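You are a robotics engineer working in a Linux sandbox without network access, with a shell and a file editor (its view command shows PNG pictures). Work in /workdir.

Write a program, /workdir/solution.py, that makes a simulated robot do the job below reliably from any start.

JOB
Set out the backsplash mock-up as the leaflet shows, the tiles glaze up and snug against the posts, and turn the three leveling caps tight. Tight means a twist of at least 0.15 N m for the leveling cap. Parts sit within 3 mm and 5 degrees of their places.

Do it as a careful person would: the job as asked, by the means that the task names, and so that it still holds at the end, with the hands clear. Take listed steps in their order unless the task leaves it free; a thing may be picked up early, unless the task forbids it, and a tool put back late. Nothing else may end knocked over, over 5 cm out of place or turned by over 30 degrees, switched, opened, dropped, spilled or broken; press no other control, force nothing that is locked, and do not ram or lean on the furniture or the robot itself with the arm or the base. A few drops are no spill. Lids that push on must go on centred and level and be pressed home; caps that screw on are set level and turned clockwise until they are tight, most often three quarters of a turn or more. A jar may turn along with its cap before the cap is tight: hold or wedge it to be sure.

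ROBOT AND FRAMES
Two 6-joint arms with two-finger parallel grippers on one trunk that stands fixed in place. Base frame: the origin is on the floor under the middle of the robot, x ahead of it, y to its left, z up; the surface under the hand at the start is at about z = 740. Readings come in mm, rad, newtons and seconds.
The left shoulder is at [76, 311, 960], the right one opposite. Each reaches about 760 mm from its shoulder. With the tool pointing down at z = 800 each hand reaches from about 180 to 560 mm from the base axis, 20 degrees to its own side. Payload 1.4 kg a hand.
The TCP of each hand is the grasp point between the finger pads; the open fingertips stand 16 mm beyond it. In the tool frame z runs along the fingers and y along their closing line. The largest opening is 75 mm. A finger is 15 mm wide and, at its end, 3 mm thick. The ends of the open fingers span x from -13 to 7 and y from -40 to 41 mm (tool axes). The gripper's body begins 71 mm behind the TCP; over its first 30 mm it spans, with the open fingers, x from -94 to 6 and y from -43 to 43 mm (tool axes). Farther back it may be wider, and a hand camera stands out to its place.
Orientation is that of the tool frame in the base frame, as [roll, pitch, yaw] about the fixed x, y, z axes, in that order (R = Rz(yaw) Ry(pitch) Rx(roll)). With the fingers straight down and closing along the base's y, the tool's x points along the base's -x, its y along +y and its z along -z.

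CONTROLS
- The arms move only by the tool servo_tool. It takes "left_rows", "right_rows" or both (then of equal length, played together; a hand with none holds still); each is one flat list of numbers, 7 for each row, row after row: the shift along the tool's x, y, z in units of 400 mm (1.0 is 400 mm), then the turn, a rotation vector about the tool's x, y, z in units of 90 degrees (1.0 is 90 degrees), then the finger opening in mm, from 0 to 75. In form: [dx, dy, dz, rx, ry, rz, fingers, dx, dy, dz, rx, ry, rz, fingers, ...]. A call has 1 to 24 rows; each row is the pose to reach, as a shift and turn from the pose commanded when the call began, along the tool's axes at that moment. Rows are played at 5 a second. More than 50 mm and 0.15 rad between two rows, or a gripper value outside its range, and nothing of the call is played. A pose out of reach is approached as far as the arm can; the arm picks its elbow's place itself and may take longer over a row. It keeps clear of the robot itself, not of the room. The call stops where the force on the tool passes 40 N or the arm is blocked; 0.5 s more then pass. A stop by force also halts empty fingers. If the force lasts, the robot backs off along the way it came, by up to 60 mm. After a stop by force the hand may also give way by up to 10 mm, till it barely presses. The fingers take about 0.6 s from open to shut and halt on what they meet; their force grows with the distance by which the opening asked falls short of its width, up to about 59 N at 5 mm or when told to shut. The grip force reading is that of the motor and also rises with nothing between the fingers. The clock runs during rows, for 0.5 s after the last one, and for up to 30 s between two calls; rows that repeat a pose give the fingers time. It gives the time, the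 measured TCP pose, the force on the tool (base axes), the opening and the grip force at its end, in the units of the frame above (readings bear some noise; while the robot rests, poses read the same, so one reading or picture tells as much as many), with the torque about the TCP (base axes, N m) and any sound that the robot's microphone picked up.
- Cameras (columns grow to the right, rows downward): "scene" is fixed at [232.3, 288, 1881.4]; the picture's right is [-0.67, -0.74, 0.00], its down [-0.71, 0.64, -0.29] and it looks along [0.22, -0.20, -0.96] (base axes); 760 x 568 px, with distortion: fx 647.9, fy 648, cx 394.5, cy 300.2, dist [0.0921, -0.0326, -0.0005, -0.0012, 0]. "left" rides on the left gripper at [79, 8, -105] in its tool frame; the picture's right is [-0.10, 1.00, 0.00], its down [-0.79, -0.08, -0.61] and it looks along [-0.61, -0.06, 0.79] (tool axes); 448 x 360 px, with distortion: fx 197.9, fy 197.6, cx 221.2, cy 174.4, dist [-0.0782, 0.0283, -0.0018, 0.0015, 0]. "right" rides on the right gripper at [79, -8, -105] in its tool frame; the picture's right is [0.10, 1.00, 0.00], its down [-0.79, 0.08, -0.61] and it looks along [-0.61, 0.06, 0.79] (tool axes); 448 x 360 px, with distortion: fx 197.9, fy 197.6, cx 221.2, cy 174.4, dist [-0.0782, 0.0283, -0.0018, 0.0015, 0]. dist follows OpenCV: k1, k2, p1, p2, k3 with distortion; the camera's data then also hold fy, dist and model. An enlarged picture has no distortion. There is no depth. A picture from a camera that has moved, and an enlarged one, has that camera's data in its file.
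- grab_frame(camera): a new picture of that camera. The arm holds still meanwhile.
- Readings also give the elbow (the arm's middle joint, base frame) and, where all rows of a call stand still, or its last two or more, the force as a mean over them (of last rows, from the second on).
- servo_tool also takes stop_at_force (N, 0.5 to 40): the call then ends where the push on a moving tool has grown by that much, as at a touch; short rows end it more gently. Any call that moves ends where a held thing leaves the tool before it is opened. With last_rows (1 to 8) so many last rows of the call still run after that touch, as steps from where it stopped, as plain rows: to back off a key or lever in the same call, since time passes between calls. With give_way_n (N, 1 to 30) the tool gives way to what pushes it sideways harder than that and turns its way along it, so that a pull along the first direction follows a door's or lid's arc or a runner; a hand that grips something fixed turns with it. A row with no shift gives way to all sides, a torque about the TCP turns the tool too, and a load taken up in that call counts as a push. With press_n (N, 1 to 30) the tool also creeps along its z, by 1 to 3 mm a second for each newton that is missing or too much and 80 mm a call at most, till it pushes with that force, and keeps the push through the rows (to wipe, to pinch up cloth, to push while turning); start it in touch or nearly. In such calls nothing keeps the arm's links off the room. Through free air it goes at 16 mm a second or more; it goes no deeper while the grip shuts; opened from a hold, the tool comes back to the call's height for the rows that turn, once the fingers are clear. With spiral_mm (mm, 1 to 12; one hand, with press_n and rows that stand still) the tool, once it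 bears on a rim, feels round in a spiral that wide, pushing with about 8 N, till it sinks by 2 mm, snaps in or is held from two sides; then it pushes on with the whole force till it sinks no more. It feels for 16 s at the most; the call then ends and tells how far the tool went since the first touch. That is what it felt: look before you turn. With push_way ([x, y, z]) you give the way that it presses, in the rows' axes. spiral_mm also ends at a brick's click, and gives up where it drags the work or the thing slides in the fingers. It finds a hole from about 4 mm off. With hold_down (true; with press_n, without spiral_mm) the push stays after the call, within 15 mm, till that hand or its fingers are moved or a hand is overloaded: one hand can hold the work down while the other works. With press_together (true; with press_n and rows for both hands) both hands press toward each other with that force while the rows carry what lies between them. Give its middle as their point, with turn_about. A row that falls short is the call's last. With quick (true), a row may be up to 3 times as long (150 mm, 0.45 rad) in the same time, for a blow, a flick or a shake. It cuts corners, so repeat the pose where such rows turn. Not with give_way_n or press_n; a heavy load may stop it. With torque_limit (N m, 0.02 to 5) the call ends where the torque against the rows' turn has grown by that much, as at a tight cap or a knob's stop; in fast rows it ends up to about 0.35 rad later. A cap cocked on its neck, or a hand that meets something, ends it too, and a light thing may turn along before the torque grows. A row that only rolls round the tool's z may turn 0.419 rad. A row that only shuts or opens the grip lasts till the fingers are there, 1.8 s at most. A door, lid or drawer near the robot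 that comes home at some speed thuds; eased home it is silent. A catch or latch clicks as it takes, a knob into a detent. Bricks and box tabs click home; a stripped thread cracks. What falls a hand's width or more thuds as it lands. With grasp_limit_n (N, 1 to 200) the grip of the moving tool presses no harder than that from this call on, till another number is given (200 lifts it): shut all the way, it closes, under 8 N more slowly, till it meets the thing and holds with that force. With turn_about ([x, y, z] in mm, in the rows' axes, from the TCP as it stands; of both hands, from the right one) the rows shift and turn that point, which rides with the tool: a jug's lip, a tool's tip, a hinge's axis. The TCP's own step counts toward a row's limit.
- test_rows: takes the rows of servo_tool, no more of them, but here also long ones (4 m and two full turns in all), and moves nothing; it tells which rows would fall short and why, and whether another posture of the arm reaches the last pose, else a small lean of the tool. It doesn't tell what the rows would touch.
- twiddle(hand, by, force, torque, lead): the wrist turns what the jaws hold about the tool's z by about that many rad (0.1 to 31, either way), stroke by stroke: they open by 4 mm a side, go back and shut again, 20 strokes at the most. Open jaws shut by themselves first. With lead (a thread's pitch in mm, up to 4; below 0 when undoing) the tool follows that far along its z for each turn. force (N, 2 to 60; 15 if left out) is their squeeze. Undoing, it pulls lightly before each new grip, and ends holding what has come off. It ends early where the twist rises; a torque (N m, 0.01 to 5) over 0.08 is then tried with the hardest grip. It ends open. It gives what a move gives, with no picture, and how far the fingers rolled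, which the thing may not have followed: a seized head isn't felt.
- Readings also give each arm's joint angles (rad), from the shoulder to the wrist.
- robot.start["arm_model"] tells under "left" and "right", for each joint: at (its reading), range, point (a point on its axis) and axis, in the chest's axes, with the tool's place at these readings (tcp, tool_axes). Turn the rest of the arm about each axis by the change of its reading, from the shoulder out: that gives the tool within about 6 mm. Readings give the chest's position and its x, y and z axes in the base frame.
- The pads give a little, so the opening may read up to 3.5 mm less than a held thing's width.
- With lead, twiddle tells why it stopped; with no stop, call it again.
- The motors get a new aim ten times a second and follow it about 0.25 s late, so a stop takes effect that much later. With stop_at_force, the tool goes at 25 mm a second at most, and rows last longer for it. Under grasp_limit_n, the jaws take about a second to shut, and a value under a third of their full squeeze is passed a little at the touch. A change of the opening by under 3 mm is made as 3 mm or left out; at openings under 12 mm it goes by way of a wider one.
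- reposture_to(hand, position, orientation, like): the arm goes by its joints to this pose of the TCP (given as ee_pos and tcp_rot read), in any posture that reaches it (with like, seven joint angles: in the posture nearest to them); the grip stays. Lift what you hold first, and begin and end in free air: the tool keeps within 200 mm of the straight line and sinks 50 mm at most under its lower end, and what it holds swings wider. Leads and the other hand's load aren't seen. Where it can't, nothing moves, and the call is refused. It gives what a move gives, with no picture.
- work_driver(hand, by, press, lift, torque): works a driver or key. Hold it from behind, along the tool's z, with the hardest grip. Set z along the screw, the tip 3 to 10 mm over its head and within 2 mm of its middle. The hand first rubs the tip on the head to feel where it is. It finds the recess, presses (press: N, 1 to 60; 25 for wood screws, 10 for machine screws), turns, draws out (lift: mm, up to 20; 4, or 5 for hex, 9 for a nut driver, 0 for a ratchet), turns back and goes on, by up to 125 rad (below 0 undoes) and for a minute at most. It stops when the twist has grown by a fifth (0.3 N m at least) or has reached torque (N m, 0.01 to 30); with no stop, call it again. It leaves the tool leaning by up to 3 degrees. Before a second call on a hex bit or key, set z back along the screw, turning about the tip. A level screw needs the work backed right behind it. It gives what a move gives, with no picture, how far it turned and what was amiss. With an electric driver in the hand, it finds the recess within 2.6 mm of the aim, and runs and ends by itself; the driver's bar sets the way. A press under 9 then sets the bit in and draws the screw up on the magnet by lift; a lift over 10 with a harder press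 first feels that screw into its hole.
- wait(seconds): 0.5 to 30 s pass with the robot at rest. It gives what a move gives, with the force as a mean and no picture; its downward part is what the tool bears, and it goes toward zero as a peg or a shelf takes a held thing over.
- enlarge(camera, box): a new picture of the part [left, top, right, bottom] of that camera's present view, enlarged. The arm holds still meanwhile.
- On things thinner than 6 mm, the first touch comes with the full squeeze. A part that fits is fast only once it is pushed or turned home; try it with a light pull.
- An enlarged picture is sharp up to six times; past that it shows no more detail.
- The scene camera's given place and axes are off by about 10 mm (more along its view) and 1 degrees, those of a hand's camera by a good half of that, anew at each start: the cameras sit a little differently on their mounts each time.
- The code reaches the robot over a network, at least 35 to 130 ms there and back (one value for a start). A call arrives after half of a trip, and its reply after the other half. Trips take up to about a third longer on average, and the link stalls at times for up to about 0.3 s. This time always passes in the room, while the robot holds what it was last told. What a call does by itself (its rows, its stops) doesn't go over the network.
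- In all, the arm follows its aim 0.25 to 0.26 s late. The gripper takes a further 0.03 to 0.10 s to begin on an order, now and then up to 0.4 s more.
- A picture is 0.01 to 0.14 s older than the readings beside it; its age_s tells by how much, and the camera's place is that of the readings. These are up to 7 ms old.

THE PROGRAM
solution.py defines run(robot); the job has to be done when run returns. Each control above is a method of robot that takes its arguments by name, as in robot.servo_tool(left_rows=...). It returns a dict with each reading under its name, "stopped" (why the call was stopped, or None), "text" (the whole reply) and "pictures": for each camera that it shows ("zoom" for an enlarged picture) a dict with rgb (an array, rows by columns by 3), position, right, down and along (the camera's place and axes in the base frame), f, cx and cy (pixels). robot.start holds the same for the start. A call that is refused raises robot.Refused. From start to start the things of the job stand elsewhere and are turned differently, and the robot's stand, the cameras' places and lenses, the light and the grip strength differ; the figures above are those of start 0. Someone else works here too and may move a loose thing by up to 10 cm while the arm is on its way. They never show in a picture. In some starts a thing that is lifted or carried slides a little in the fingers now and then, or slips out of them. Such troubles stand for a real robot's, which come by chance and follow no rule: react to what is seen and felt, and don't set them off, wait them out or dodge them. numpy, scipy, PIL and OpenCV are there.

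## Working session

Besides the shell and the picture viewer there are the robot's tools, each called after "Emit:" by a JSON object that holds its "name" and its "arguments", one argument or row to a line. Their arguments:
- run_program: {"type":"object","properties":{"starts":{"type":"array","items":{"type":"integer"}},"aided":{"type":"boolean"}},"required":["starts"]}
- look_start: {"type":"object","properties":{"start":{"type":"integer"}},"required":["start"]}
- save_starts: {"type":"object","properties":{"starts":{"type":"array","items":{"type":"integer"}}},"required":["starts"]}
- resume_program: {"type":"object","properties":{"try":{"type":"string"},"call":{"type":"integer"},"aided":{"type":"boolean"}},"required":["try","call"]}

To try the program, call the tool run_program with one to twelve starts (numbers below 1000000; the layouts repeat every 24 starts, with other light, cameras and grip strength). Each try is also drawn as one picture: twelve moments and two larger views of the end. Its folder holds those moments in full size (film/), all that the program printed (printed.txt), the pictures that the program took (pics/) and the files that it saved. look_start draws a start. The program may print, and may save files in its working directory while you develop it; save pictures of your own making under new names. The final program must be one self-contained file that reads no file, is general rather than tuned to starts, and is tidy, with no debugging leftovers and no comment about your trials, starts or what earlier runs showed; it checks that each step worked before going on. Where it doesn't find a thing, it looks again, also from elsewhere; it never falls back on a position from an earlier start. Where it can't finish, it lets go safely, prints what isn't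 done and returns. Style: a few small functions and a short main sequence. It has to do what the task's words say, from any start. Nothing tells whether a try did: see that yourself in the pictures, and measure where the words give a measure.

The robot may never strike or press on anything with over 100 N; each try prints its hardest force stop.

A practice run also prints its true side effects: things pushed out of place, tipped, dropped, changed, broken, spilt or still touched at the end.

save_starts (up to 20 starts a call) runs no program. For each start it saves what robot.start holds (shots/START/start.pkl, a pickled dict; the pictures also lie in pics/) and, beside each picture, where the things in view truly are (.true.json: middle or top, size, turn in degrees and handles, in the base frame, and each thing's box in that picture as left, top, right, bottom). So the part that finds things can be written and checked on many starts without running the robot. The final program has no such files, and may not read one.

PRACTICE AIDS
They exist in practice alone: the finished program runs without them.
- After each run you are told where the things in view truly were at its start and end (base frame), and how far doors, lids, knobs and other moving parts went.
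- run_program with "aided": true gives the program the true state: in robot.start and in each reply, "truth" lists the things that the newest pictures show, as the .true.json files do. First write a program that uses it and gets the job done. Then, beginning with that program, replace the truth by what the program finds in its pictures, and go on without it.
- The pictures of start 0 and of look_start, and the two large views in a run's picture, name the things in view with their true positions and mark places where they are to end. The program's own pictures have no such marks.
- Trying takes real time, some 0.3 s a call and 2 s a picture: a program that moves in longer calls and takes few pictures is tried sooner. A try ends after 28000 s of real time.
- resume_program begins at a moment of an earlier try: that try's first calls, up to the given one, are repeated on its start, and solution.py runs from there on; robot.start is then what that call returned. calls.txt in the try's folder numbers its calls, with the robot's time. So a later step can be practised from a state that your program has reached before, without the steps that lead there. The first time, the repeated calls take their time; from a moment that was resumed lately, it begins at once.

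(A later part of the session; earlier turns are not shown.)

```bash
cd /workdir/dev; cat src/70_skills.py
```

```text
# ---------------------------------------------------------------- taking and putting down

def approach(bench, plan, opening):
    """Brings the hand over a thing, makes sure that it is still there, and gives the tool pose at it."""
    arm, thing, expected = plan.arm, plan.thing, plan.thing.place
    if not np.isfinite(plan.cost):
        raise Trouble('the %s is out of reach' % thing.kind)
    bench.travel(arm, arm.joints(shift(z=HOVER) @ thing.pose @ plan.grasp), opening)
    if not bench.measure(arm, thing) or norm(thing.place - expected) > 12:
        thing.measured = False
        raise Trouble('the %s is not where it was' % thing.kind)
    return thing.pose @ plan.grasp


def pick(bench, plan):
    """Takes a thing.  The fingers centre and square it; the readings tell the rest of the grasp."""
    arm, thing = plan.arm, plan.thing
    tool = approach(bench, plan, GRIPS[thing.kind].wide)
    arm.glide(shift(z=16) @ tool)
    arm.settle_at(tool)
    arm.steer(tool, (1.2, 2, 2), flat(tool, 0))
    arm.grip(0)
    arm.held, thing.slot = thing, None
    arm.grasp = to_pose(to_step(inv(arm.pose) @ tool) * (1, 0, 1, 0, 1, 0)) @ inv(squared(thing.kind, plan.grasp))
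    arm.check_hold()
    if thing.kind == 'half tile' and (arm.width > 48) != (abs(plan.grasp[Y, Y]) > 0.7):
        arm.grasp = arm.grasp @ turn(Z, 90 * DEG)
        let_go(arm)
        raise Trouble('the half tile lies the other way round')
    arm.glide(shift(z=25) @ arm.pose)


def let_go(arm, rise=30):
    thing = arm.held
    thing.pose, arm.held = arm.pose @ arm.grasp, None
    arm.grip(arm.width + 11)
    arm.glide(shift(z=14) @ arm.pose, shift(z=rise) @ arm.pose)


def put_down(bench, arm, spot):
    thing = arm.held
    bench.travel(arm, arm.joints(shift(z=25) @ spot @ inv(arm.grasp)))
    arm.glide(shift(z=-3) @ spot @ inv(arm.grasp), pace=0.15)
    arm.glide(arm.pose)
    let_go(arm)
    thing.pose, thing.measured = flat(thing.pose, TABLE), False


def drag(bench, plan):
    """Presses a fingertip on the thing and slides it to the plan's spot."""
    arm, thing = plan.arm, plan.thing
    expected, start = thing.place, approach(bench, plan, 0)
    move = (plan.spot[:3, 3] - expected)[:2]
    arm.settle_at(shift(z=4) @ start)
    arm.steer(start, (1.5, 1.5, 5))
    arm.glide(start, pace=0.1, force=-1.5 * UP)
    arm.glide(start, force=-4.5 * UP)
    arm.glide(shift(*move) @ start, pace=0.25, force=np.append(3 * move / norm(move), -4.5))
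    end = arm.pose
    arm.glide(end)
    arm.glide(shift(z=25) @ end)
    thing.pose, thing.measured = shift(*(end - start)[:2, 3]) @ thing.pose, False


def fetch(bench, slot):
    """Gets a part for the slot into a hand that can put it there."""
    for _ in range(10):
        things = bench.loose(slot.kind)
        plan = min((plan_move(bench, thing, slot) for thing in things), key=lambda plan: plan.cost)
        if not np.isfinite(plan.cost):
            drag(bench, min((plan_drag(bench, thing) for thing in things), key=lambda plan: plan.cost))
            continue
        pick(bench, plan)
        if plan.spot is None:
            return plan
        put_down(bench, plan.arm, plan.spot)
    raise Trouble('no %s could be taken' % slot.kind)


# ---------------------------------------------------------------- work on the board

def hover_over(bench, plan, slot, height):
    """Brings the held part over its slot and measures the board; gives the tool pose for an offset from the seat."""
    arm, relief = plan.arm, Relief(bench.all_but(plan.thing))
    seat = seatings(slot)[0][placing_costs(relief, arm, bench.board, slot, squared(slot.kind, plan.grasp[None])).argmin()]
    bench.hover(arm, shift(z=height) @ slot.way[0] @ seat @ inv(arm.grasp))

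    def tool(offset=np.eye(4), z=0.0):
        return bench.board.pose @ shift(z=z) @ offset @ seat @ inv(arm.grasp)

    return arm, tool


def offset_of(bench, thing):
    """How far a part is from its seat: x and y along the board, z, and its turn in degrees."""
    pose = inv(bench.board.pose) @ thing.pose
    spin, period = (yaw_of(pose) - yaw_of(thing.slot.seat)) / DEG, 180
    return np.append(pose[:3, 3] - thing.slot.seat[:3, 3], (spin + period / 2) % period - period / 2)


def inspect(bench, thing):
    """Measures a part against the board, both in one view, and gives its offset from its seat."""
    for lean, spin in VIEWPOINTS:
        arm = bench.face(thing.place, lean, 0, spin, 230 if thing.kind == 'trim' else 170)
        if arm and bench.measure_board(arm):
            guess = flat(inv(bench.board.pose) @ thing.pose, thing.slot.seat[2, 3])
            fit = best_fit(bench.close_up(arm, thing), thing.kind, bench.board.pose @ around(guess, 4, 1),
                           [3, 3, 0.2, 0.002, 0.002, 0.04], others=bench.all_but(thing), search=3)
            if fit.score > GOOD:
                thing.pose, thing.measured = fit.pose, True
                return offset_of(bench, thing)
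    bench.locate_board()
    thing.slot, thing.measured = None, False
    raise Trouble('the %s is not to be seen in its place' % thing.kind)


def leave_in(arm, slot):
    arm.glide(arm.pose)
    arm.held.slot = slot
    let_go(arm)


def lay_far_tile(bench, plan, slot):
    """Slides the tile in against the posts."""
    arm, tool = hover_over(bench, plan, slot, 24)
    arm.settle_at(tool(slot.way[0], 4))
    arm.steer(tool(slot.way[0], 3), (1.2, 1.2, 1), bench.board.pose)
    arm.glide(tool(slot.way[0], 0), pace=0.1, relax=False)
    arm.glide(*[tool(offset, -0.5) for offset in slot.way], pace=0.06)
    arm.glide(tool(slot.way[-1], -1), pace=0.1, force=bench.board.pose[:3, :3] @ slot.press - 0.7 * UP)
    leave_in(arm, slot)


def snug_far_tile(bench, tile):
    """Slides the tile up to the posts where it is not there yet; tells whether it lies right."""
    for attempt in range(3):
        x, y, _, spin = inspect(bench, tile)
        if max(abs(x), abs(y), abs(spin)) > 4.5:
            return False
        if max(abs(x) - 0.4, y, abs(spin) - 0.6) < 0.9 + 0.3 * attempt:
            if tile.slot in BETWEEN_POSTS:
                tile.pose = shift(*-x * bench.board.pose[:3, X]) @ tile.pose
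            return True
        drag(bench, plan_slide(bench, tile, 1.5 * np.array(tile.slot.press)))
        tile.pose = bench.board.pose @ tile.slot.seat
    return False


def lay_near_tile(bench, plan, slot):
    """Lays the tile before its place, where the fingers have room."""
    arm, tool = hover_over(bench, plan, slot, 24)
    arm.settle_at(tool(slot.way[0], 2.5))
    bench.measure_board(arm)
    arm.steer(tool(slot.way[0], 2), (0.6, 2, 1), bench.board.pose)
    arm.held.slot = slot
    let_go(arm)


def push(bench, tile, way, beyond):
    """Pushes a tile along one of the board's axes to its seat and so far beyond, by opening the fingers behind it."""
    plan, move = plan_push(bench, tile, way), way * -(offset_of(bench, tile)[:3] @ way)
    if not np.isfinite(plan.cost):
        return drag(bench, plan_slide(bench, tile, move + beyond * way))
    arm, openings = plan.arm, np.arange(0, 76, 5)
    fingers = FINGER_EDGES + np.multiply.outer(openings / 2, np.sign(FINGER_EDGES) * (0, 1, 0))
    bench.hover(arm, shift(z=HOVER) @ plan.grasp, 0)
    arm.settle_at(bench.board.pose @ plan.grasp)
    arm.steer(bench.board.pose @ plan.grasp, (1.2, 1.2, 0.5), bench.board.pose)
    bench.measure_board(arm)
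    for extra in (beyond, 0, 0, 0):
        edges = carry(inv(bench.board.pose @ tile.slot.seat) @ arm.pose, fingers)
        reaches = np.where(edges[..., Z] < TILE_THICK + 0.5, edges @ way, -999).max(1)
        opening = np.interp(extra - tile.corners.max(0) @ np.abs(way), reaches, openings)
        if opening > arm.opening + 2:
            arm.grip(min(max(opening, arm.opening + 3), 75))
    arm.grip(max(arm.opening - 12, 0))
    arm.glide(shift(z=30) @ arm.pose)
    tile.pose = shift(*bench.board.pose[:3, :3] @ move) @ tile.pose


def snug_near_tile(bench, tile):
    """Pushes the tile up to its post and then along it; tells whether it came to lie right."""
    side = np.sign(tile.slot.seat[X, 3])
    for leeway in np.arange(0.8, 1.7, 0.1):
        x, y, _, spin = inspect(bench, tile)
        if max(abs(x), abs(y + 15), abs(spin)) > 17:
            return False
        if side * x < -leeway:
            drag(bench, plan_slide(bench, tile, (2 * side, 0, 0)))
        elif max(-y, abs(spin)) > leeway:
            push(bench, tile, np.array([0, 1, 0]), 2.5)
        elif abs(x) > leeway:
            push(bench, tile, np.array([-np.sign(x), 0, 0]), 0)
        else:
            return True
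    drag(bench, plan_slide(bench, tile, (0, -15, 0)))
    return False


def lower_into(bench, arm, aim, within, depth):
    """Lines the held part up over the tool pose that `aim` gives, and dips; tells how far it sank past that pose."""
    arm.settle_at(shift(z=3.5) @ aim())
    bench.measure_board(arm)
    rim = aim()
    arm.steer(shift(z=-depth / 4) @ rim, within, bench.board.pose)
    arm.dip(rim[Z, 3] - depth)
    return (rim - arm.pose)[Z, 3]


def find_joint(bench, arm, slot):
    """The x of the tile edges on both sides of a spacer's slot, in the board's frame."""
    view, edges = View(arm, carry(bench.board.pose, [slot.seat[:3, 3]])[0], 1.8), []
    for tile in bench.things:
        if tile.slot in NEAR_ROW and abs((tile.slot.seat - slot.seat)[X, 3]) < 60:
            fit = Fit(view, tile.kind, tile.pose, [1.5, 1, 0.2, 0.002, 0.002, 0.015], others=bench.all_but(tile), search=2)
            tile.pose = fit.pose if fit.score > GOOD else tile.pose
            ends = carry(inv(bench.board.pose) @ tile.pose, [(-50, 0, 0), (50, 0, 0)])[:, X]
            edges.append(ends[np.abs(ends - slot.seat[X, 3]).argmin()])
    return np.sort(edges)


def set_spacer(bench, plan, slot):
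    """Lowers the spacer's tapered blade into the joint, all the way if it has to wedge the tiles apart."""
    arm, tool = hover_over(bench, plan, slot, 22)
    for aside in (0, 0, 0.7, -0.7, 0, 1.4, -1.4, 0):
        edges = find_joint(bench, arm, slot)
        offset = shift(edges.mean() - slot.seat[X, 3] + aside)
        if lower_into(bench, arm, lambda: tool(offset, BLADE), (0.35, 1.0, 1.0), 4) > 2.4:
            break
        arm.glide(tool(offset, 20))
        bench.measure_held(arm)
        bench.measure_board(arm)
    else:
        raise Trouble('%s does not go in' % slot)
    if np.ptp(edges) < 3.7:
        arm.glide(tool(offset), pace=0.08, force=-UP)
    leave_in(arm, slot)


def snug_spacer(bench, spacer):
    """Closes the joint if the spacer has pushed the outer tile away; tells whether the spacer sits right."""
    side = np.sign(spacer.slot.seat[X, 3])
    tile = bench.part_in(max(NEAR_ROW, key=lambda slot: side * slot.seat[X, 3]))
    for _ in range(3):
        if side * inspect(bench, tile)[X] < 1.3:
            break
        push(bench, tile, np.array([-side, 0, 0]), 0)
    x, y, _, spin = inspect(bench, spacer)
    return max(abs(x), abs(y), abs(spin) / 1.7) < 2.5


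def about(slot, motion):
    """A motion round a slot, as an offset in the board's frame."""
    middle = shift(*slot.seat[:2, 3])
    return middle @ motion @ inv(middle)


def hang_trim(bench, plan, slot):
    """Rests the trim on the pins, swings it gently till it sinks, and lays it against the tiles."""
    arm, tool = hover_over(bench, plan, slot, 25)
    for aside in (-1, -2.5, 0):
        arm.settle_at(tool(shift(y=aside), 14))
        bench.measure_board(arm)
        for along, swing in [(0, 0), (0, 1.5)] + [(1.8 * k * side, 1.5) for k in (1, 2, 3) for side in (-1, 1)]:
            swings = turn(Z, np.array([0, 1, -1, 0]) * swing * DEG)
            arm.glide(*tool(about(slot, shift(along, aside) @ swings), 6), pace=0.1, force=-1.5 * UP)
            if (inv(bench.board.pose) @ arm.pose @ arm.grasp)[Z, 3] < 7.5:
                arm.glide(tool(shift(along), 6), pace=0.1, force=1.5 * (bench.board.pose[:3, Y] - UP))
                return leave_in(arm, slot)
        arm.glide(shift(z=14) @ arm.pose, pace=0.1)
        bench.measure_held(arm)
    raise Trouble('the trim does not find its pins')


def snug_trim(bench, trim):
    """Nudges the trim towards the tiles while only one of its holes is on a pin; tells whether both are."""
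    pins = shift(PINS)[:, :3, 3]
    for leeway in (2.2, 2.7, 3.2):
        if not bench.measure_ends(trim):
            trim.slot, trim.measured = None, False
            raise Trouble('the trim is not to be seen in its place')
        misses = carry(inv(bench.board.pose @ TRIM.seat) @ trim.pose, pins) - pins
        seated = norm(misses * (1, 1, 0.4), axis=1) < leeway
        if seated.all():
            return True
        if seated.any() and misses[:, Y].sum() < 1:
            push(bench, trim, np.array([0, 1, 0]), 3)
    return False


def start_cap(bench, plan, slot):
    """Lowers the cap over its post and starts it on the thread."""
    arm, tool = hover_over(bench, plan, slot, 36)
    for x, y in ((0, 0), (0, 0), (1.8, 0), (-1.8, 0), (0, 1.8), (0, -1.8)):
        if lower_into(bench, arm, lambda: tool(shift(x, y), POST_HEIGHT - TILE_THICK), (0.6, 0.6, 10), 7) > 4.5:
            arm.glide(tool(z=THREAD - 1), pace=0.1, force=-UP)
            arm.glide(tool(about(slot, FIRST_TURN), THREAD - 1.5), force=-UP)
            return leave_in(arm, slot)
        arm.glide(tool(z=36))
        bench.measure_held(arm)
    raise Trouble('%s does not go over its post' % slot)


def height_of_cap(bench, arm, cap):
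    """Measures how high the cap still is over its seat."""
    seat = bench.board.pose @ cap.slot.seat
    guess = seat @ shift(z=offset_of(bench, cap)[Z])
    fit = Fit(bench.close_up(arm, cap), 'cap', guess, [0.7, 0.7, 2, 0.005, 0.005, 0.01], search=4)
    if fit.score < 0.4:
        cap.slot, cap.measured = None, False
        raise Trouble('the cap is not on its post')
    height = np.clip((fit.pose - seat)[Z, 3], 0, THREAD)
    cap.pose = seat @ shift(z=height)
    return height


def bears_twist(bench, arm, slot):
    """Twists the cap with the hardest grip; tells whether it bore well over the twist that counts as tight."""
    arm.grip(0)
    for _ in range(2):
        onward = bench.board.pose @ about(slot, turn(Z, -DEG)) @ inv(bench.board.pose)
        arm.glide(onward @ arm.pose, force=(0, 0, 0, 0, 0, -2000 * TIGHT), relax=False)
    lag = arm.aim - arm.q - arm.lead(arm.q)
    twist = (abs(lag[5]) - FRICTION[5]) * STIFFNESS[5] / abs(arm.pose[Z, Z])
    arm.glide(arm.pose)
    return twist > 1.9 * TIGHT


def tighten(bench, cap):
    """Turns the cap down stroke by stroke, with a grip so light that it slips at the seat, till it is tight."""
    plan, wide = plan_turning(bench, cap), GRIPS['cap'].wide
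    if not np.isfinite(plan.cost):
        raise Trouble('%s cannot be turned' % cap.slot)
    arm, sinking = plan.arm, np.arange(len(plan.grasp)) * PITCH / 36

    def stroke(height):
        return bench.board.pose @ cap.slot.seat @ shift(z=np.maximum(height - sinking, 0)) @ plan.grasp

    bench.hover(arm, cap.slot.seat @ shift(z=THREAD + 35) @ plan.grasp[0], wide)
    height, tight = height_of_cap(bench, arm, cap), False
    arm.settle_at(stroke(height)[0])
    for _ in range(int(2 * THREAD / sinking[-1])):
        tight = height < 2.5 and bears_twist(bench, arm, cap.slot)
        if tight:
            break
        arm.grip(0, grasp_limit_n=12)
        arm.glide(*stroke(height)[1:], pace=0.85, torque_limit=0.25)
        arm.grip(wide, grasp_limit_n=200)
        reached = norm(to_step(inv(arm.pose) @ stroke(height))[:, 3:], axis=1).argmin()
        cap.pose = shift(z=-min(sinking[reached], height)) @ cap.pose
        arm.glide(*stroke(height - sinking[reached])[reached::-1], pace=1.2)
        height = height_of_cap(bench, arm, cap)
    arm.grip(wide)
    arm.glide(shift(z=30) @ arm.pose)
    if not tight:
        raise Trouble('%s does not get tight' % cap.slot)
    return True
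```

```bash
cd /workdir/dev; cat src/50_bench.py; cat dbg.py full.py nocap.py
```

```text
# ---------------------------------------------------------------- the bench

SWEET_RAY = np.array([0, -0.34, 0.94])
GOOD = 0.78
VIEWPOINTS = [(0, 0), (10, 50), (10, -50)]

# Views of the board for the calibration: lean, roll, spin, distance, and a shift along the board.
CALIBRATION_VIEWS = [(5, 0, 0, 260, 0), (35, 0, 0, 230, 50), (-10, 0, 0, 190, -50), (30, 0, 60, 220, 0),
                     (0, 0, 95, 190, 50), (10, -25, 80, 200, -50), (15, -25, 0, 210, 0), (15, 25, 0, 210, 50),
                     (10, 25, -80, 200, -50), (0, 0, -95, 190, 0), (30, 0, -60, 220, 50)]


def outer_points(arm):
    """Points of the hand and of what it holds, in the tool frame."""
    return np.vstack([hand_points(arm.opening)] + ([carry(arm.grasp, arm.held.points)] if arm.held else []))


class Bench:
    """The arms and what is known of the table."""

    def __init__(self, robot):
        self.arms = [Arm(robot, 'left'), Arm(robot, 'right')]
        self.top, self.board, self.things, self.surveys = None, None, [], 0
        self.done, self.lost_on_board = [], set()

    def all_but(self, *things):
        return [thing for thing in self.things if thing not in things]

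    def part_in(self, slot):
        return next((thing for thing in self.things if thing.slot is slot), None)

    def on_board(self, thing, margin=0):
        return np.all(np.abs(carry(inv(self.board.pose), [thing.place])[0, :2]) < (185 + margin, 80 + margin))

    def headroom(self, points):
        """How far each set of points lies above the height at which it can pass over everything."""
        floor = np.full(points.shape[:-1], TABLE + (48 if self.board else 85))
        if self.board:
            over = np.all(np.abs(carry(inv(self.board.pose), points)[..., :2]) < (225, 120), -1)
            floor[over] = BOARD_TOP + (58 if any(thing.slot for thing in self.things if thing.kind == 'cap') else 48)
        return (points[..., 2] - floor).min(-1)

    def route(self, arm, q, spare):
        """Joint positions that rise clear of everything, swing over and come down at q."""
        points = outer_points(arm)
        poses = arm.true_pose(np.linspace(arm.q, q, 24))
        placed = carry(poses, points)
        limit = min([thing.corners[:, 0].min() - 25 for thing in self.things if thing.kind == 'leaflet'], default=700)
        over = shift(-np.maximum(placed[..., 0].max(1) - max(limit, placed[[0, -1], :, 0].max()), 0)) @ poses
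        rise = maximum_filter1d(np.maximum(spare - self.headroom(carry(over, points)), 0), 5)
        over = shift(z=rise) @ over
        over = shift(maximum_filter1d(np.maximum(-body_gap(over), 0), 3)) @ over
        path = arm.joints(np.vstack([straight(poses[0], over[0]), over, straight(over[-1], poses[-1])]))
        return np.clip(path, LOWEST, HIGHEST)

    def travel(self, arm, q, opening=None):
        """Takes an arm to the joint position q, with the other one out of its way."""
        if slack(q) < -0.02:
            raise Trouble('the %s arm cannot reach there' % arm.side)
        for other in self.arms:
            if other is not arm and not other.is_parked and q is not arm.parked:
                self.travel(other, other.parked)
        if not any(arm.follow(self.route(arm, q, spare), opening, pace) for spare, pace in ((0, 1), (15, 0.6), (40, 0.4))):
            raise Trouble('the %s arm was stopped on its way' % arm.side)

    def face(self, point, lean=0, roll=0, spin=0, distance=200, arms=None):
        """Brings a camera to look at a point, as nearly in the given way as it can; gives its arm, or None."""
        tilt, twist, farther = grid(np.arange(-40, 62, 4), (0, 40, -40, 80, -80), (0, 50))
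        best = np.inf, None, None
        for arm in arms or self.arms:
            away, relief = (point - arm.base[:3, 3])[:2], Relief(self.all_but(arm.held))
            tools = (turn(Z, np.arctan2(away[1], away[0])) @ turn(Y, -(lean + tilt) * DEG)
                     @ turn(X, roll * DEG) @ turn(Z, (spin + twist) * DEG) @ DOWN)
            tools[:, :3, 3] = point - carry(tools @ arm.camera, SWEET_RAY * (distance + farther)[:, None, None])[:, 0]
            q, placed = arm.joints(tools), carry(tools, outer_points(arm))
            fine = (slack(q) > 0) & (q[:, 2] > STIFF_ELBOW) & (self.headroom(placed) > -8) & (body_gap(tools) > 8)
            cost = np.abs(tilt) + 1.5 * np.abs(twist) + farther + norm(away) / 4 + 22 * arm.is_parked
            cost[~fine | (relief.clearance(placed, 20) < 0)] = np.inf
            best = min(best, (cost.min(), arm, q[cost.argmin()]), key=lambda choice: choice[0])
        _, arm, q = best
        if arm:
            self.travel(arm, q, None if arm.held else 75)
        return arm

    def survey(self, sideways=1):
        """Pictures of the whole table."""
        views = []
        for arm in self.arms:
            for azimuth in np.array([42, 21, 0, -21, -42]) * DEG * arm.outward:
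                point = carry(flat(arm.base, TABLE) @ turn(Z, azimuth), [(440, 0, 0)])[0]
                if self.face(point, 0, 15 * arm.outward * sideways, -90 * arm.outward * sideways, 330, [arm]):
                    views.append(View(arm))
        return views

    def take_stock(self):
        """Finds the board, calibrates the arms on it, and finds the parts."""
        views = []
        for sideways in (1, -1, 0):
            views += self.survey(sideways)
            self.top, self.things = read_map(views)
            self.board = next((thing for thing in self.things if thing.kind == 'board'), None)
            if self.board:
                break
        else:
            raise Trouble('the board was not found')
        fits = []
        for arm in self.arms[::-1]:
            for lean, roll, spin, distance, aside in CALIBRATION_VIEWS:
                along = np.clip(carry(inv(self.board.pose), [arm.base[:3, 3]])[0, 0], -60, 60) + aside
                if self.face(carry(self.board.pose, [(along, 0, 0)])[0], lean, roll, spin, distance, [arm]):
                    views.append(View(arm))
                    fit = self.find_board(views[-1], either_way=not fits)
                    if fit.score > GOOD:
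                        self.board.pose = self.board.pose if fits else flat(fit.pose, BOARD_TOP)
                        fits.append(fit)
                        calibrate(self.arms, fits, self.board)
            if sum(fit.view.arm is arm for fit in fits) < 4:
                raise Trouble('the %s camera could not measure the board' % arm.side)
        self.top, things = read_map(views)
        self.things = [self.board] + [thing for thing in things if thing.kind != 'board']

    def strangers(self, views, known):
        """The parts in the views, on the table or on the board, that are not among the known ones."""
        return [thing for floor in (TABLE, BOARD_TOP) for thing in spot_things(views, floor, known)
                if thing.kind in GRIPS and self.top.depth(thing.place) > 10
                and (self.on_board(thing) if floor > TABLE else not self.on_board(thing, 5))]

    def look_again(self):
        """Surveys the table anew, from another side, and adds the parts that are not accounted for."""
        self.surveys += 1
        self.things += self.strangers(self.survey((1, -1, 0)[self.surveys % 3]), self.things)

    def examine(self, thing):
        """Measures a thing that lies about, or near where it was, from several sides if need be; else forgets it."""
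        if self.on_board(thing, 10):
            self.lost_on_board.add(thing.kind)
        for lean, spin in VIEWPOINTS + VIEWPOINTS[:1]:
            arm = self.face(thing.place, lean, 0, spin, 250 if thing.kind == 'trim' else 190)
            if arm:
                if self.measure(arm, thing, afresh=True) and (thing.kind != 'trim' or self.measure_ends(thing)):
                    return True
                near = [found for found in self.strangers([View(arm)], self.all_but(thing)) if found.kind == thing.kind]
                thing.pose = min(near + [thing] * (not near), key=lambda found: norm(found.place - thing.place)).pose
        self.things.remove(thing)
        return False

    def loose(self, kind):
        """The measured parts of a kind that are not yet in place; only those on the board if some lie there."""
        for look in range(5):
            if look:
                self.look_again()
            things = [thing for thing in self.things if thing.kind == kind and not thing.slot]
            things = [thing for thing in things if self.on_board(thing)] or things
            things = [thing for thing in things if thing.measured or self.examine(thing)]
            if sum(thing.kind == kind for thing in self.things) >= sum(slot.kind == kind for slot in SLOTS):
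                self.lost_on_board.discard(kind)
            if things and kind not in self.lost_on_board:
                return things
        raise Trouble('a %s cannot be found' % kind)

    def find_board(self, view, either_way=False):
        return max((best_fit(view, 'board', around(self.board.pose @ turn(Z, angle), 20, 2), [20, 20, 15, 0.06, 0.06, 0.06],
                             pivot=view.tool, search=15) for angle in (0, np.pi)[:1 + either_way]), key=lambda fit: fit.score)

    def move_board(self, pose):
        for thing in self.things:
            if thing.slot:
                thing.pose = pose @ inv(self.board.pose) @ thing.pose
        self.board.pose = pose

    def measure_board(self, arm):
        """Updates the board, and with it all that lies on it, from a picture; tells whether that worked."""
        view, screens = View(arm), [thing for thing in self.things if thing.slot or thing is arm.held]
        landmarks = [thing for thing in screens if thing.slot in self.done and thing.slot in BETWEEN_POSTS]
        for scale, needed in ((1, GOOD - 0.08), (4, GOOD)):
            fit = Fit(view, 'board', self.board.pose, scale * np.array([2, 2, 2, 0.006, 0.006, 0.008]),
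                      flat(view.tool, BOARD_TOP), screens, 4 * scale, landmarks)
            if fit.score > needed:
                self.move_board(fit.pose)
                return True
        return False

    def locate_board(self):
        """Makes sure of the board's place from a view of the whole of it, if need be after a new survey."""
        was = self.board.pose
        for lean, spin in VIEWPOINTS:
            arm = self.face(self.board.place, lean, 0, spin, 250)
            if arm and self.measure_board(arm):
                if norm((self.board.pose - was)[:2, 3]) > 12:
                    raise Trouble('the board has moved')
                return
            for found in spot_things(self.survey(), TABLE):
                if found.kind == 'board':
                    self.move_board(found.pose @ turn(Z, np.pi * (found.pose[:3, X] @ was[:3, X] < 0)))
        raise Trouble('the board cannot be found')

    def hover(self, arm, tool, opening=None):
        """Brings the hand to a pose given in the board's frame, and measures the board from there."""
        for first in (True, False):
            self.travel(arm, arm.joints(self.board.pose @ tool), opening)
            if arm.held:
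                self.measure_held(arm)
            if self.measure_board(arm) or not first:
                return
            self.locate_board()

    def close_up(self, arm, thing, margin=22):
        middle = carry(thing.pose, [thing.corners.mean(0)])[0]
        distance = norm(middle - (arm.pose @ arm.camera)[:3, 3])
        return View(arm, middle, np.clip(0.85 * distance / (norm(np.ptp(thing.corners, axis=0)) / 2 + margin), 1, 4))

    def measure(self, arm, thing, afresh=False):
        """Updates a thing that lies about from a close picture; tells whether it was there."""
        view, others = self.close_up(arm, thing), self.all_but(thing)
        if not afresh:
            fit = Fit(view, thing.kind, thing.pose, [0.3 if thing.kind == 'trim' else 8, 8, 1.5, 0.015, 0.015, 0.1], None, others, 7)
        else:
            guesses = resting_poses(thing, BOARD_TOP if self.on_board(thing) else TABLE)
            fit = best_fit(view, thing.kind, guesses, [8, 8, 2, 0.015, 0.015, 0.25], None, others, 10, enough=2)
            if fit.score < 0.88 and self.on_board(thing, 40):
                guesses = [shift(z=6) @ guess for guess in ([*guesses, fit.pose] if thing.kind in TOPPLED else around(guesses[0], 12, 2))]
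                fit = best_fit(view, thing.kind, guesses + [fit.pose], [8, 8, 10, 0.15, 0.15, 0.25], None, others, 10)
        if fit.score > GOOD:
            thing.pose, thing.measured = at_rest(fit.pose, thing), True
        return fit.score > GOOD

    def measure_ends(self, trim):
        """Updates the trim from close pictures of its ends, which alone show where it lies lengthwise; tells whether that worked."""
        aboard, seen = self.on_board(trim), 0
        ends = sorted(shift(PINS), key=lambda end: min(norm((trim.pose @ end - arm.base)[:2, 3]) for arm in self.arms))
        for end in ends[:1 + aboard]:
            for lean, spin in VIEWPOINTS:
                arm = self.face((trim.pose @ end)[:3, 3], lean + 12, 0, spin, 170)
                if arm and (not aboard or self.measure_board(arm)):
                    fit = best_fit(View(arm, (trim.pose @ end)[:3, 3], 3), 'trim', trim.pose @ shift((0, 9, -9, 18, -18)),
                                   [6, 2, 1, 0.01, 0.03 if aboard else 0.003, 0.03], trim.pose @ inv(end), self.all_but(trim))
                    if fit.score > GOOD:
                        trim.pose, seen = fit.pose, seen + 1
                        break
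        return seen > aboard

    def measure_held(self, arm):
        """Updates how the held thing sits in the fingers."""
        arm.held.pose = arm.pose @ arm.grasp
        view, scores = self.close_up(arm, arm.held), []
        for scale in (1, 3):
            fit = Fit(view, arm.held.kind, arm.held.pose, scale * np.array([1.5, 1, 1.2, 0.01, 0.02, 0.01]),
                      pivot=view.tool @ shift(z=10), search=4 * scale)
            if fit.score > GOOD or fit.score > 0.55 and fit.hits.mean() > 0.65 and arm.held.kind in TOPPLED:
                arm.held.pose, arm.grasp = fit.pose, arm.camera @ fit.seen
                return
            scores.append(fit.score)
        if max(scores) < 0.35:
            raise Trouble('the %s sits askew in the fingers' % arm.held.kind)


# The turns by which a part can fall over.
TOPPLED = {'spacer': [turn(X, 44 * DEG), turn(X, 106 * DEG), turn(Y, 96.5 * DEG)], 'cap': [turn(X, 97.5 * DEG)]}


def resting_on(floor, thing, poses):
    """The poses, raised or lowered till the thing touches the floor."""
    return shift(z=floor - carry(poses, thing.corners)[..., Z].min(-1)) @ poses


def resting_poses(thing, floor):
    """The ways in which a thing may lie that look alike on the map."""
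    if thing.kind not in TOPPLED:
        return flat(thing.pose, floor) @ turn(Z, np.array([0, 90] if thing.kind == 'half tile' else [0]) * DEG)
    middle = shift(z=thing.corners[:, Z].max() / 2)
    level = flat(thing.pose @ middle, 0) @ turn(Z, np.arange(12) * 30 * DEG)
    poses = [level[:6 if thing.kind == 'spacer' else 1]] + [level @ fall for fall in TOPPLED[thing.kind]]
    return resting_on(floor, thing, np.vstack(poses) @ inv(middle))


def at_rest(pose, thing):
    """The measured pose of a thing, made level and set on the table or the board where it nearly is so."""
    if pose[Z, Z] > np.cos(min(2.5 * DEG, 2.5 / thing.corners[:, X].max())):
        pose = flat(pose, pose[Z, 3])
    low = carry(pose, thing.corners)[:, Z].min()
    return resting_on(next((floor for floor in (TABLE, BOARD_TOP) if -8 < low - floor < 1), low), thing, pose)
import pickle,copy,traceback,base64,zlib
np.set_printoptions(precision=1,suppress=True,linewidth=190)
LOG=[];CK={};LIMIT=[4500]
class Proxy:
    def __init__(s,r,n=0): s.r=r;s.start=dict(r.start,pictures={'left':dict(f=198,cx=222,cy=177),'right':dict(f=198,cx=222,cy=177),**r.start.get('pictures',{})});s.Refused=r.Refused;s.n=n;s.t=0;s.truth=r.start.get('truth')
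    def __getattr__(s,k):
        def f(**a):
            if s.t>LIMIT[0]:raise SystemError('time limit')
            rep=getattr(s.r,k)(**a);s.n+=1;s.t=rep.get('time',s.t);s.truth=rep.get('truth',s.truth)
            if k!='enlarge':LOG.append(('call',s.n,k,{x:y for x,y in a.items() if 'rows' not in x},{x:y for x,y in rep.items() if x not in('pictures','truth')}))
            elif 'truth' in rep:LOG.append(('truth',s.n,rep['truth']))
            return rep
        return f
P=[None]
_vi=View.__init__
def _view(s,arm,*a,**k):
    _vi(s,arm,*a,**k);s.n=P[0].n;LOG.append(('view',s.n,dict(side=arm.side,q=s.q,sense=s.sense,width=s.width,f=s.f,centre=s.centre,errors=arm.errors)))
View.__init__=_view
_fi=Fit.__init__
def _fit(s,view,kind,guess,*a,**k):
    _fi(s,view,kind,guess,*a,**k)
    if kind!='board' or s.score>.5:LOG.append(('fit',view.n,kind,s.score,s.seen,guess,s.pose,np.float32(view.pixels(carry(s.seen,s.points))) if s.score else None,getattr(s,'hits',None)))
Fit.__init__=_fit
_pl=Arm.play
def _play(s,aims,*a,**k):
    r=_pl(s,aims,*a,**k);LOG.append(('aim',P[0].n,s.side,s.aim,s.q,s.sense));return r
Arm.play=_play
def note(*a):
    t=' '.join(f'{x:.2f}' if isinstance(x,float) else str(x) for x in a);LOG.append(('note',P[0].n,f'[{P[0].n} t{P[0].t:.0f}] {t}'))
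def st(p): return to_step(p)*[1,1,1,1/DEG,1/DEG,1/DEG]
def checkpoint(b,name):
    CK[name]=(P[0].n,dict(arms=[{k:(b.things.index(v) if k=='held' and v else v) for k,v in vars(a).items() if k not in('robot','reply')} for a in b.arms],top=b.top.corners,
      things=[(t.kind,t.pose,t.solids[0].corners if t.kind=='leaflet' else None,ALL.index(t.slot) if t.slot else None,t.measured) for t in b.things]));CK[name]=pickle.loads(pickle.dumps(CK[name]));note('checkpoint',name)
ALL=FAR_ROW+NEAR_ROW+SPACERS+[TRIM]+CAPS
def restore(robot,ck):
    n,d=ck;P[0].n=n;b=Bench(robot);b.top=Solid(d['top'])
    for k,p,c,s,m in d['things']:
        t=Thing(k,p,None if c is None else [Solid(c)]);t.slot=None if s is None else ALL[s];t.measured=m;b.things.append(t)
    b.board=b.things[0];b.done=[t.slot for t in b.things if t.slot]
    for a,x in zip(b.arms,d['arms']):
        vars(a).update(x)
        if a.held is not None:a.held=b.things[a.held]
    return b
def harness(robot,f):
    P[0]=Proxy(robot)
    try: f(P[0])
    except Exception: note(traceback.format_exc());print(traceback.format_exc()[-120:])
    try: final(robot)
    except Exception: note(traceback.format_exc())
    pickle.dump((LOG,CK),open('log.pkl','wb'));print('calls',P[0].n,'t',P[0].t)
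def resumed(robot):
    def d(ck): return sum(np.abs(Arm(robot,a['side']).q-a['q']).sum() for a in ck[1]['arms'])
    ck=min(CKS.values(),key=d);b=restore(robot,ck);note('resumed',d(ck));return b
def traced(name,show):
    f=globals()[name]
    def g(*a,**k):
        r=f(*a,**k);note(name,*show(r,*a));return r
    globals()[name]=g
def true_of(b,t):
    T=P[0].truth or [];N={'teal tile':'teal sub','cream tile':'cream sub','half tile':'half','spacer':'spacer','trim':'trim','cap':'cap'}[t.kind]
    B=[x for x in T if 'board' in x['name']];C=[x for x in T if N in x['name']]
    if not B or not C:return None
    B=shift(*B[0]['centre'][:2],764)@turn(Z,B[0]['yaw']*DEG);me=inv(b.board.pose)@t.pose
    x=min(C,key=lambda x:norm((inv(B)@shift(*x['centre']))[:2,3]-me[:2,3]));p=inv(B)@shift(*x['centre'])@turn(Z,x['yaw']*DEG)
    return np.array([*(p-me)[:2,3],x['foot_top_z'][0]-764-me[2,3],((yaw_of(p)-yaw_of(me))/DEG+90*(t.kind=='spacer')+90)%180-90,x['tilt']])
traced('pick',lambda r,b,p:(p.thing.kind,p.arm.side[0],'c',float(p.cost),'lean',round(np.degrees(np.arccos(-p.grasp[2,2]))),'stage' if p.spot is not None else '','w',p.arm.width,('exp %d'%(48+2*(abs(p.grasp[1,1])>.7)) if p.thing.kind=='half tile' else ''),st(p.arm.grasp@squared(p.thing.kind,p.grasp))))
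traced('drag',lambda r,b,p:(p.thing.kind,p.arm.side[0],'to',p.spot[:2,3],'got',p.thing.place[:2]))
traced('inspect',lambda r,b,t:(t.slot.kind,t.slot.seat[:2,3].round(),r,'true-me',true_of(b,t)))
_ex=Bench.examine
def _examine(b,t):
    was=t.pose;r=_ex(b,t);d=st(inv(was)@t.pose)
    if not r or norm(d[:2])>6 or (abs(d[5])>3 and 'tile' in t.kind and abs(abs(d[5])-90)>4):note('examine',t.kind,r,t.place[:2],'vs exp',d[[0,1,5]])
    return r
Bench.examine=_examine
_la=Bench.look_again
def _look(b):
    n=len(b.things);_la(b);note('look_again',[(t.kind,t.place[:2].round()) for t in b.things[n:]])
Bench.look_again=_look

import builtins
def print(*a):
    if a and str(a[0]).startswith('Trying'):note('TROUBLE',*a[1:])
    else:builtins.print(*a)
traced('push',lambda r,b,t,w,a:(w[:2],[(x.side[0],round(x.opening+12)) for x in b.arms if not x.is_parked]))
traced('plan_righting',lambda r,b,t:(t.kind,float(r.cost),'tilt',round(np.degrees(np.arccos(t.pose[2,2]))),'to',None if r.spot is None else round(np.degrees(np.arccos(r.spot[2,2])))))
traced('find_joint',lambda r,*a:(r,))
traced('lower_into',lambda r,b,a,*k:(float(r),(inv(b.board.pose)@a.pose@a.grasp)[:3,3],st(inv(b.board.pose)@a.pose@a.grasp@inv(a.grasp)@inv(k[0]())@b.board.pose)[3:]))
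_me=Bench.measure_ends
def _ends(b,t):
    was=t.pose;r=_me(b,t);pins=shift(PINS)[:,:3,3]
    note('ends',r,*((carry(inv(b.board.pose@TRIM.seat)@t.pose,pins)-pins) if b.on_board(t) else [st(inv(was)@t.pose)]),'true-me',true_of(b,t));return r
Bench.measure_ends=_ends
_mh=Bench.measure_held
def _held(b,a):
    g=a.grasp;r=_mh(b,a);d=st(inv(g)@a.grasp)
    sc=[round(l[3],2) for l in LOG[-2:] if l[0]=='fit']
    if a.grasp is g or abs(d).max()>1.5:note('held',sc,d)
Bench.measure_held=_held

def final(robot):
    T=robot.grab_frame(camera='scene').get('truth')
    if not T:return
    B=[x for x in T if 'board' in x['name']][0];B=shift(*B['centre'][:2],764)@turn(Z,B['yaw']*DEG);out=[]
    N={'teal tile':'teal sub','cream tile':'cream sub','half tile':'half','spacer':'spacer','trim':'trim','cap':'cap'}
    for s in SLOTS:
        C=[x for x in T if N[s.kind] in x['name']]
        if not C:out.append(s.kind[:2]+' ?');continue
        x=min(C,key=lambda x:norm((inv(B)@shift(*x['centre']))[:2,3]-s.seat[:2,3]));p=inv(B)@shift(*x['centre'])@turn(Z,x['yaw']*DEG)
        d=(p-s.seat)[:2,3]+(np.array([.6*np.sign(s.seat[0,3]),0]) if s in NEAR_ROW else 0)
        out.append(s.kind[:2]+(' --' if norm(d)>20 else ' %.1f,%.1f,z%d'%(*d,x['foot_top_z'][0]-764)+('' if s.kind=='cap' else ',%d'%round((yaw_of(p)/DEG+90)%180-90))+(' t%d'%x['tilt'] if x['tilt'] else '')))
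    LOG.append(('final',P[0].n,' | '.join(out)))
_fill=fill
def fill(b,slot,*a):
    BB[0]=b
    if len(CK)==0:note(''.join(t.kind[:2] for t in b.things));checkpoint(b,'stock')
    _fill(b,slot,*a);checkpoint(b,str(ALL.index(slot)))
BB=[None]
def tc(b,t):
    C=min([x for x in P[0].truth or [] if 'cap' in x['name']],key=lambda x:norm(np.array(x['centre'][:2])-t.place[:2]),default=None)
    return () if not C else ('true',C['foot_top_z'][0]-774,C['yaw'],C['tilt'])
_hc=height_of_cap;HS=[]
def height_of_cap(b,a,c):
    h=_hc(b,a,c);HS.append('%.1f'%h+('/%d'%tc(b,c)[1] if tc(b,c) else ''));return h
_bt=bears_twist
def bears_twist(*a):
    r=_bt(*a);HS.append('T' if r else 'f');return r
_ti=tighten
def tighten(b,c):
    try:return _ti(b,c)
    finally:note('tighten',' '.join(HS),*tc(b,c));HS.clear()
STEPS[-1]=(CAPS,start_cap,tighten)
traced('plan_turning',lambda r,*a:(float(r.cost),r.arm.side,len(r.grasp),'lean',round(np.degrees(np.arccos(-r.grasp[0,2,2])))))
_run=run
def run(robot): harness(robot,_run)
STEPS.pop()
```

Emit:
{"name": "run_program", "arguments": {
  "starts": [4,6,3,7],
  "aided": true
}}

```text
start 4: the program ran to its end; ended at 1003 s after 526 calls; force stops 0; side effects: none; picture: runs/035_start4/film.png
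truly, at the start (base frame, mm): tile mock-up board middle [489.0, -131.0, 769.0], turned -94.0 degrees; cream half tile middle [625.0, -418.0, 745.0], turned 7.0 degrees; teal subway tile middle [318.0, 44.0, 745.0], turned -92.0 degrees; teal subway tile middle [532.0, 404.0, 745.0], turned -107.0 degrees; cream half tile middle [513.0, -560.0, 745.0], turned -31.0 degrees; teal subway tile middle [647.0, 248.0, 745.0], turned 6.0 degrees; cream subway tile middle [440.0, 139.0, 745.0], turned 83.0 degrees; teal subway tile middle [308.0, 255.0, 745.0], turned -90.0 degrees; joint spacer middle [665.0, -502.0, 752.0], turned -22.0 degrees; joint spacer middle [439.0, -376.0, 749.0], turned -169.0 degrees; edge trim middle [688.0, -291.0, 745.0], turned -86.0 degrees; leveling cap middle [263.0, -218.0, 757.0], turned 99.0 degrees; leveling cap middle [440.0, -468.0, 757.0], turned 47.0 degrees; leveling cap middle [388.0, -564.0, 757.0], turned -13.0 degrees
truly, at the end (base frame, mm): tile mock-up board middle [490.0, -131.0, 769.0], turned -94.0 degrees; cream half tile middle [526.0, -3.0, 769.0], turned 86.0 degrees; teal subway tile middle [520.0, -81.0, 769.0], turned -94.0 degrees; teal subway tile middle [471.0, -24.0, 769.0], turned 86.0 degrees; cream half tile middle [506.0, -262.0, 769.0], turned 85.0 degrees; teal subway tile middle [455.0, -233.0, 769.0], turned -94.0 degrees; cream subway tile middle [463.0, -129.0, 769.0], turned 86.0 degrees; teal subway tile middle [513.0, -185.0, 769.0], turned -95.0 degrees; joint spacer middle [456.0, -180.0, 778.0], turned 86.0 degrees; joint spacer middle [462.0, -77.0, 778.0], turned -95.0 degrees; edge trim middle [430.0, -126.0, 769.0], turned -94.0 degrees; leveling cap middle [263.0, -218.0, 757.0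], turned 99.0 degrees; leveling cap middle [440.0, -468.0, 757.0], turned 47.0 degrees; leveling cap middle [388.0, -564.0, 757.0], turned -13.0 degrees
Stopped: the trim at (0, -60) on the board is not in place.  Not done: the trim at (0, -60) on the board; the cap at (0, 0) on the board; the cap at (-104, 0) on the board; the cap at (104, 0) on the board.
calls 525 t 1002.9

start 6: the program ran to its end; ended at 1334 s after 681 calls; force stops 0; side effects: none; picture: runs/035_start6/film.png
truly, at the start (base frame, mm): tile mock-up board middle [460.0, 73.0, 769.0], turned -89.0 degrees; cream half tile middle [531.0, -298.0, 745.0], turned 142.0 degrees; teal subway tile middle [280.0, 293.0, 745.0], turned 122.0 degrees; teal subway tile middle [343.0, 448.0, 745.0], turned 136.0 degrees; cream half tile middle [442.0, -373.0, 745.0], turned -71.0 degrees; teal subway tile middle [621.0, 325.0, 745.0], turned 141.0 degrees; cream subway tile middle [476.0, 377.0, 745.0], turned -84.0 degrees; teal subway tile middle [468.0, 556.0, 745.0], turned -91.0 degrees; joint spacer middle [650.0, -244.0, 752.0], turned -73.0 degrees; joint spacer middle [337.0, -131.0, 752.0], turned 137.0 degrees; edge trim middle [653.0, 54.0, 745.0], turned -88.0 degrees; leveling cap middle [313.0, -31.0, 757.0], turned -121.0 degrees; leveling cap middle [272.0, -132.0, 757.0], turned 114.0 degrees; leveling cap middle [297.0, -275.0, 757.0], turned -62.0 degrees
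truly, at the end (base frame, mm): tile mock-up board middle [460.0, 73.0, 769.0], turned -89.0 degrees; cream half tile middle [484.0, 204.0, 769.0], turned -89.0 degrees; teal subway tile middle [430.0, 178.0, 769.0], turned -89.0 degrees; teal subway tile middle [486.0, 126.0, 769.0], turned 91.0 degrees; cream half tile middle [490.0, -56.0, 769.0], turned 91.0 degrees; teal subway tile middle [436.0, -32.0, 769.0], turned 91.0 degrees; cream subway tile middle [433.0, 73.0, 769.0], turned 91.0 degrees; teal subway tile middle [488.0, 22.0, 769.0], turned 91.0 degrees; joint spacer middle [428.0, 125.0, 778.0], turned -89.0 degrees; joint spacer middle [430.0, 20.0, 778.0], turned 91.0 degrees; edge trim middle [348.0, 73.0, 747.0], turned -89.0 degrees; leveling cap middle [313.0, -31.0, 757.0], turned -121.0 degrees; leveling cap middle [272.0, -132.0, 757.0], turned 114.0 degrees; leveling cap middle [297.0, -275.0, 757.0], turned -62.0 degrees
Stopped: the trim at (0, -60) on the board is not in place.  Not done: the trim at (0, -60) on the board; the cap at (0, 0) on the board; the cap at (-104, 0) on the board; the cap at (104, 0) on the board.
calls 680 t 1333.9

start 3: the program ran to its end; ended at 2246 s after 1067 calls; force stops 0; side effects: none; picture: runs/035_start3/film.png
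truly, at the start (base frame, mm): tile mock-up board middle [425.0, -186.0, 769.0], turned 16.0 degrees; cream half tile middle [732.0, -585.0, 745.0], turned 57.0 degrees; teal subway tile middle [346.0, 7.0, 745.0], turned -175.0 degrees; teal subway tile middle [618.0, 244.0, 745.0], turned 87.0 degrees; cream half tile middle [542.0, -626.0, 745.0], turned -133.0 degrees; teal subway tile middle [693.0, 39.0, 745.0], turned 28.0 degrees; cream subway tile middle [520.0, 47.0, 745.0], turned -85.0 degrees; teal subway tile middle [500.0, 254.0, 745.0], turned -144.0 degrees; joint spacer middle [382.0, -364.0, 752.0], turned -115.0 degrees; joint spacer middle [506.0, -367.0, 752.0], turned 67.0 degrees; edge trim middle [713.0, -209.0, 745.0], turned 86.0 degrees; leveling cap middle [263.0, -405.0, 757.0], turned 106.0 degrees; leveling cap middle [327.0, -387.0, 757.0], turned 153.0 degrees; leveling cap middle [388.0, -415.0, 757.0], turned -15.0 degrees
truly, at the end (base frame, mm): tile mock-up board middle [424.0, -186.0, 769.0], turned 16.0 degrees; cream half tile middle [541.0, -123.0, 769.0], turned -162.0 degrees; teal subway tile middle [367.0, -175.0, 769.0], turned -163.0 degrees; teal subway tile middle [331.0, -243.0, 769.0], turned -164.0 degrees; cream half tile middle [292.0, -198.0, 769.0], turned -163.0 degrees; teal subway tile middle [533.0, -182.0, 769.0], turned 16.0 degrees; cream subway tile middle [431.0, -212.0, 769.0], turned -164.0 degrees; teal subway tile middle [467.0, -146.0, 769.0], turned -163.0 degrees; joint spacer middle [484.0, -199.0, 778.0], turned -161.0 degrees; joint spacer middle [382.0, -232.0, 778.0], turned -163.0 degrees; edge trim middle [441.0, -243.0, 769.0], turned 16.0 degrees; leveling cap middle [524.0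, -157.0, 791.0], turned -104.0 degrees; leveling cap middle [325.0, -216.0, 791.0], turned -16.0 degrees; leveling cap middle [424.0, -186.0, 791.0], turned 74.0 degrees
calls 1066 t 2245.8

start 7: the program ran to its end; ended at 1211 s after 627 calls; force stops 0; side effects: none; picture: runs/035_start7/film.png
truly, at the start (base frame, mm): tile mock-up board middle [486.0, -82.0, 769.0], turned -86.0 degrees; cream half tile middle [764.0, -390.0, 745.0], turned -14.0 degrees; teal subway tile middle [311.0, 116.0, 745.0], turned 14.0 degrees; teal subway tile middle [578.0, 372.0, 745.0], turned -85.0 degrees; cream half tile middle [543.0, -455.0, 745.0], turned 1.0 degrees; teal subway tile middle [647.0, 229.0, 745.0], turned -93.0 degrees; cream subway tile middle [443.0, 192.0, 745.0], turned -88.0 degrees; teal subway tile middle [457.0, 329.0, 745.0], turned -55.0 degrees; joint spacer middle [715.0, -258.0, 752.0], turned 172.0 degrees; joint spacer middle [685.0, -315.0, 752.0], turned -103.0 degrees; edge trim middle [642.0, -72.0, 745.0], turned -103.0 degrees; leveling cap middle [386.0, -340.0, 757.0], turned 169.0 degrees; leveling cap middle [466.0, -319.0, 757.0], turned -146.0 degrees; leveling cap middle [403.0, -499.0, 757.0], turned 69.0 degrees
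truly, at the end (base frame, mm): tile mock-up board middle [486.0, -83.0, 769.0], turned -86.0 degrees; cream half tile middle [523.0, -211.0, 769.0], turned 94.0 degrees; teal subway tile middle [517.0, -133.0, 769.0], turned 94.0 degrees; teal subway tile middle [451.0, 20.0, 769.0], turned -86.0 degrees; cream half tile middle [503.0, 48.0, 769.0], turned 94.0 degrees; teal subway tile middle [467.0, -190.0, 769.0], turned -86.0 degrees; cream subway tile middle [458.0, -84.0, 769.0], turned -85.0 degrees; teal subway tile middle [509.0, -29.0, 769.0], turned -86.0 degrees; joint spacer middle [449.0, -32.0, 778.0], turned -85.0 degrees; joint spacer middle [459.0, -138.0, 778.0], turned -87.0 degrees; edge trim middle [426.0, -88.0, 769.0], turned -86.0 degrees; leveling cap middle [386.0, -340.0, 757.0], turned 169.0 degrees; leveling cap middle [466.0, -319.0, 757.0], turned -146.0 degrees; leveling cap middle [403.0, -499.0, 757.0], turned 69.0 degrees
Stopped: the trim at (0, -60) on the board is not in place.  Not done: the trim at (0, -60) on the board; the cap at (0, 0) on the board; the cap at (-104, 0) on the board; the cap at (104, 0) on the board.
calls 626 t 1211.2
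```

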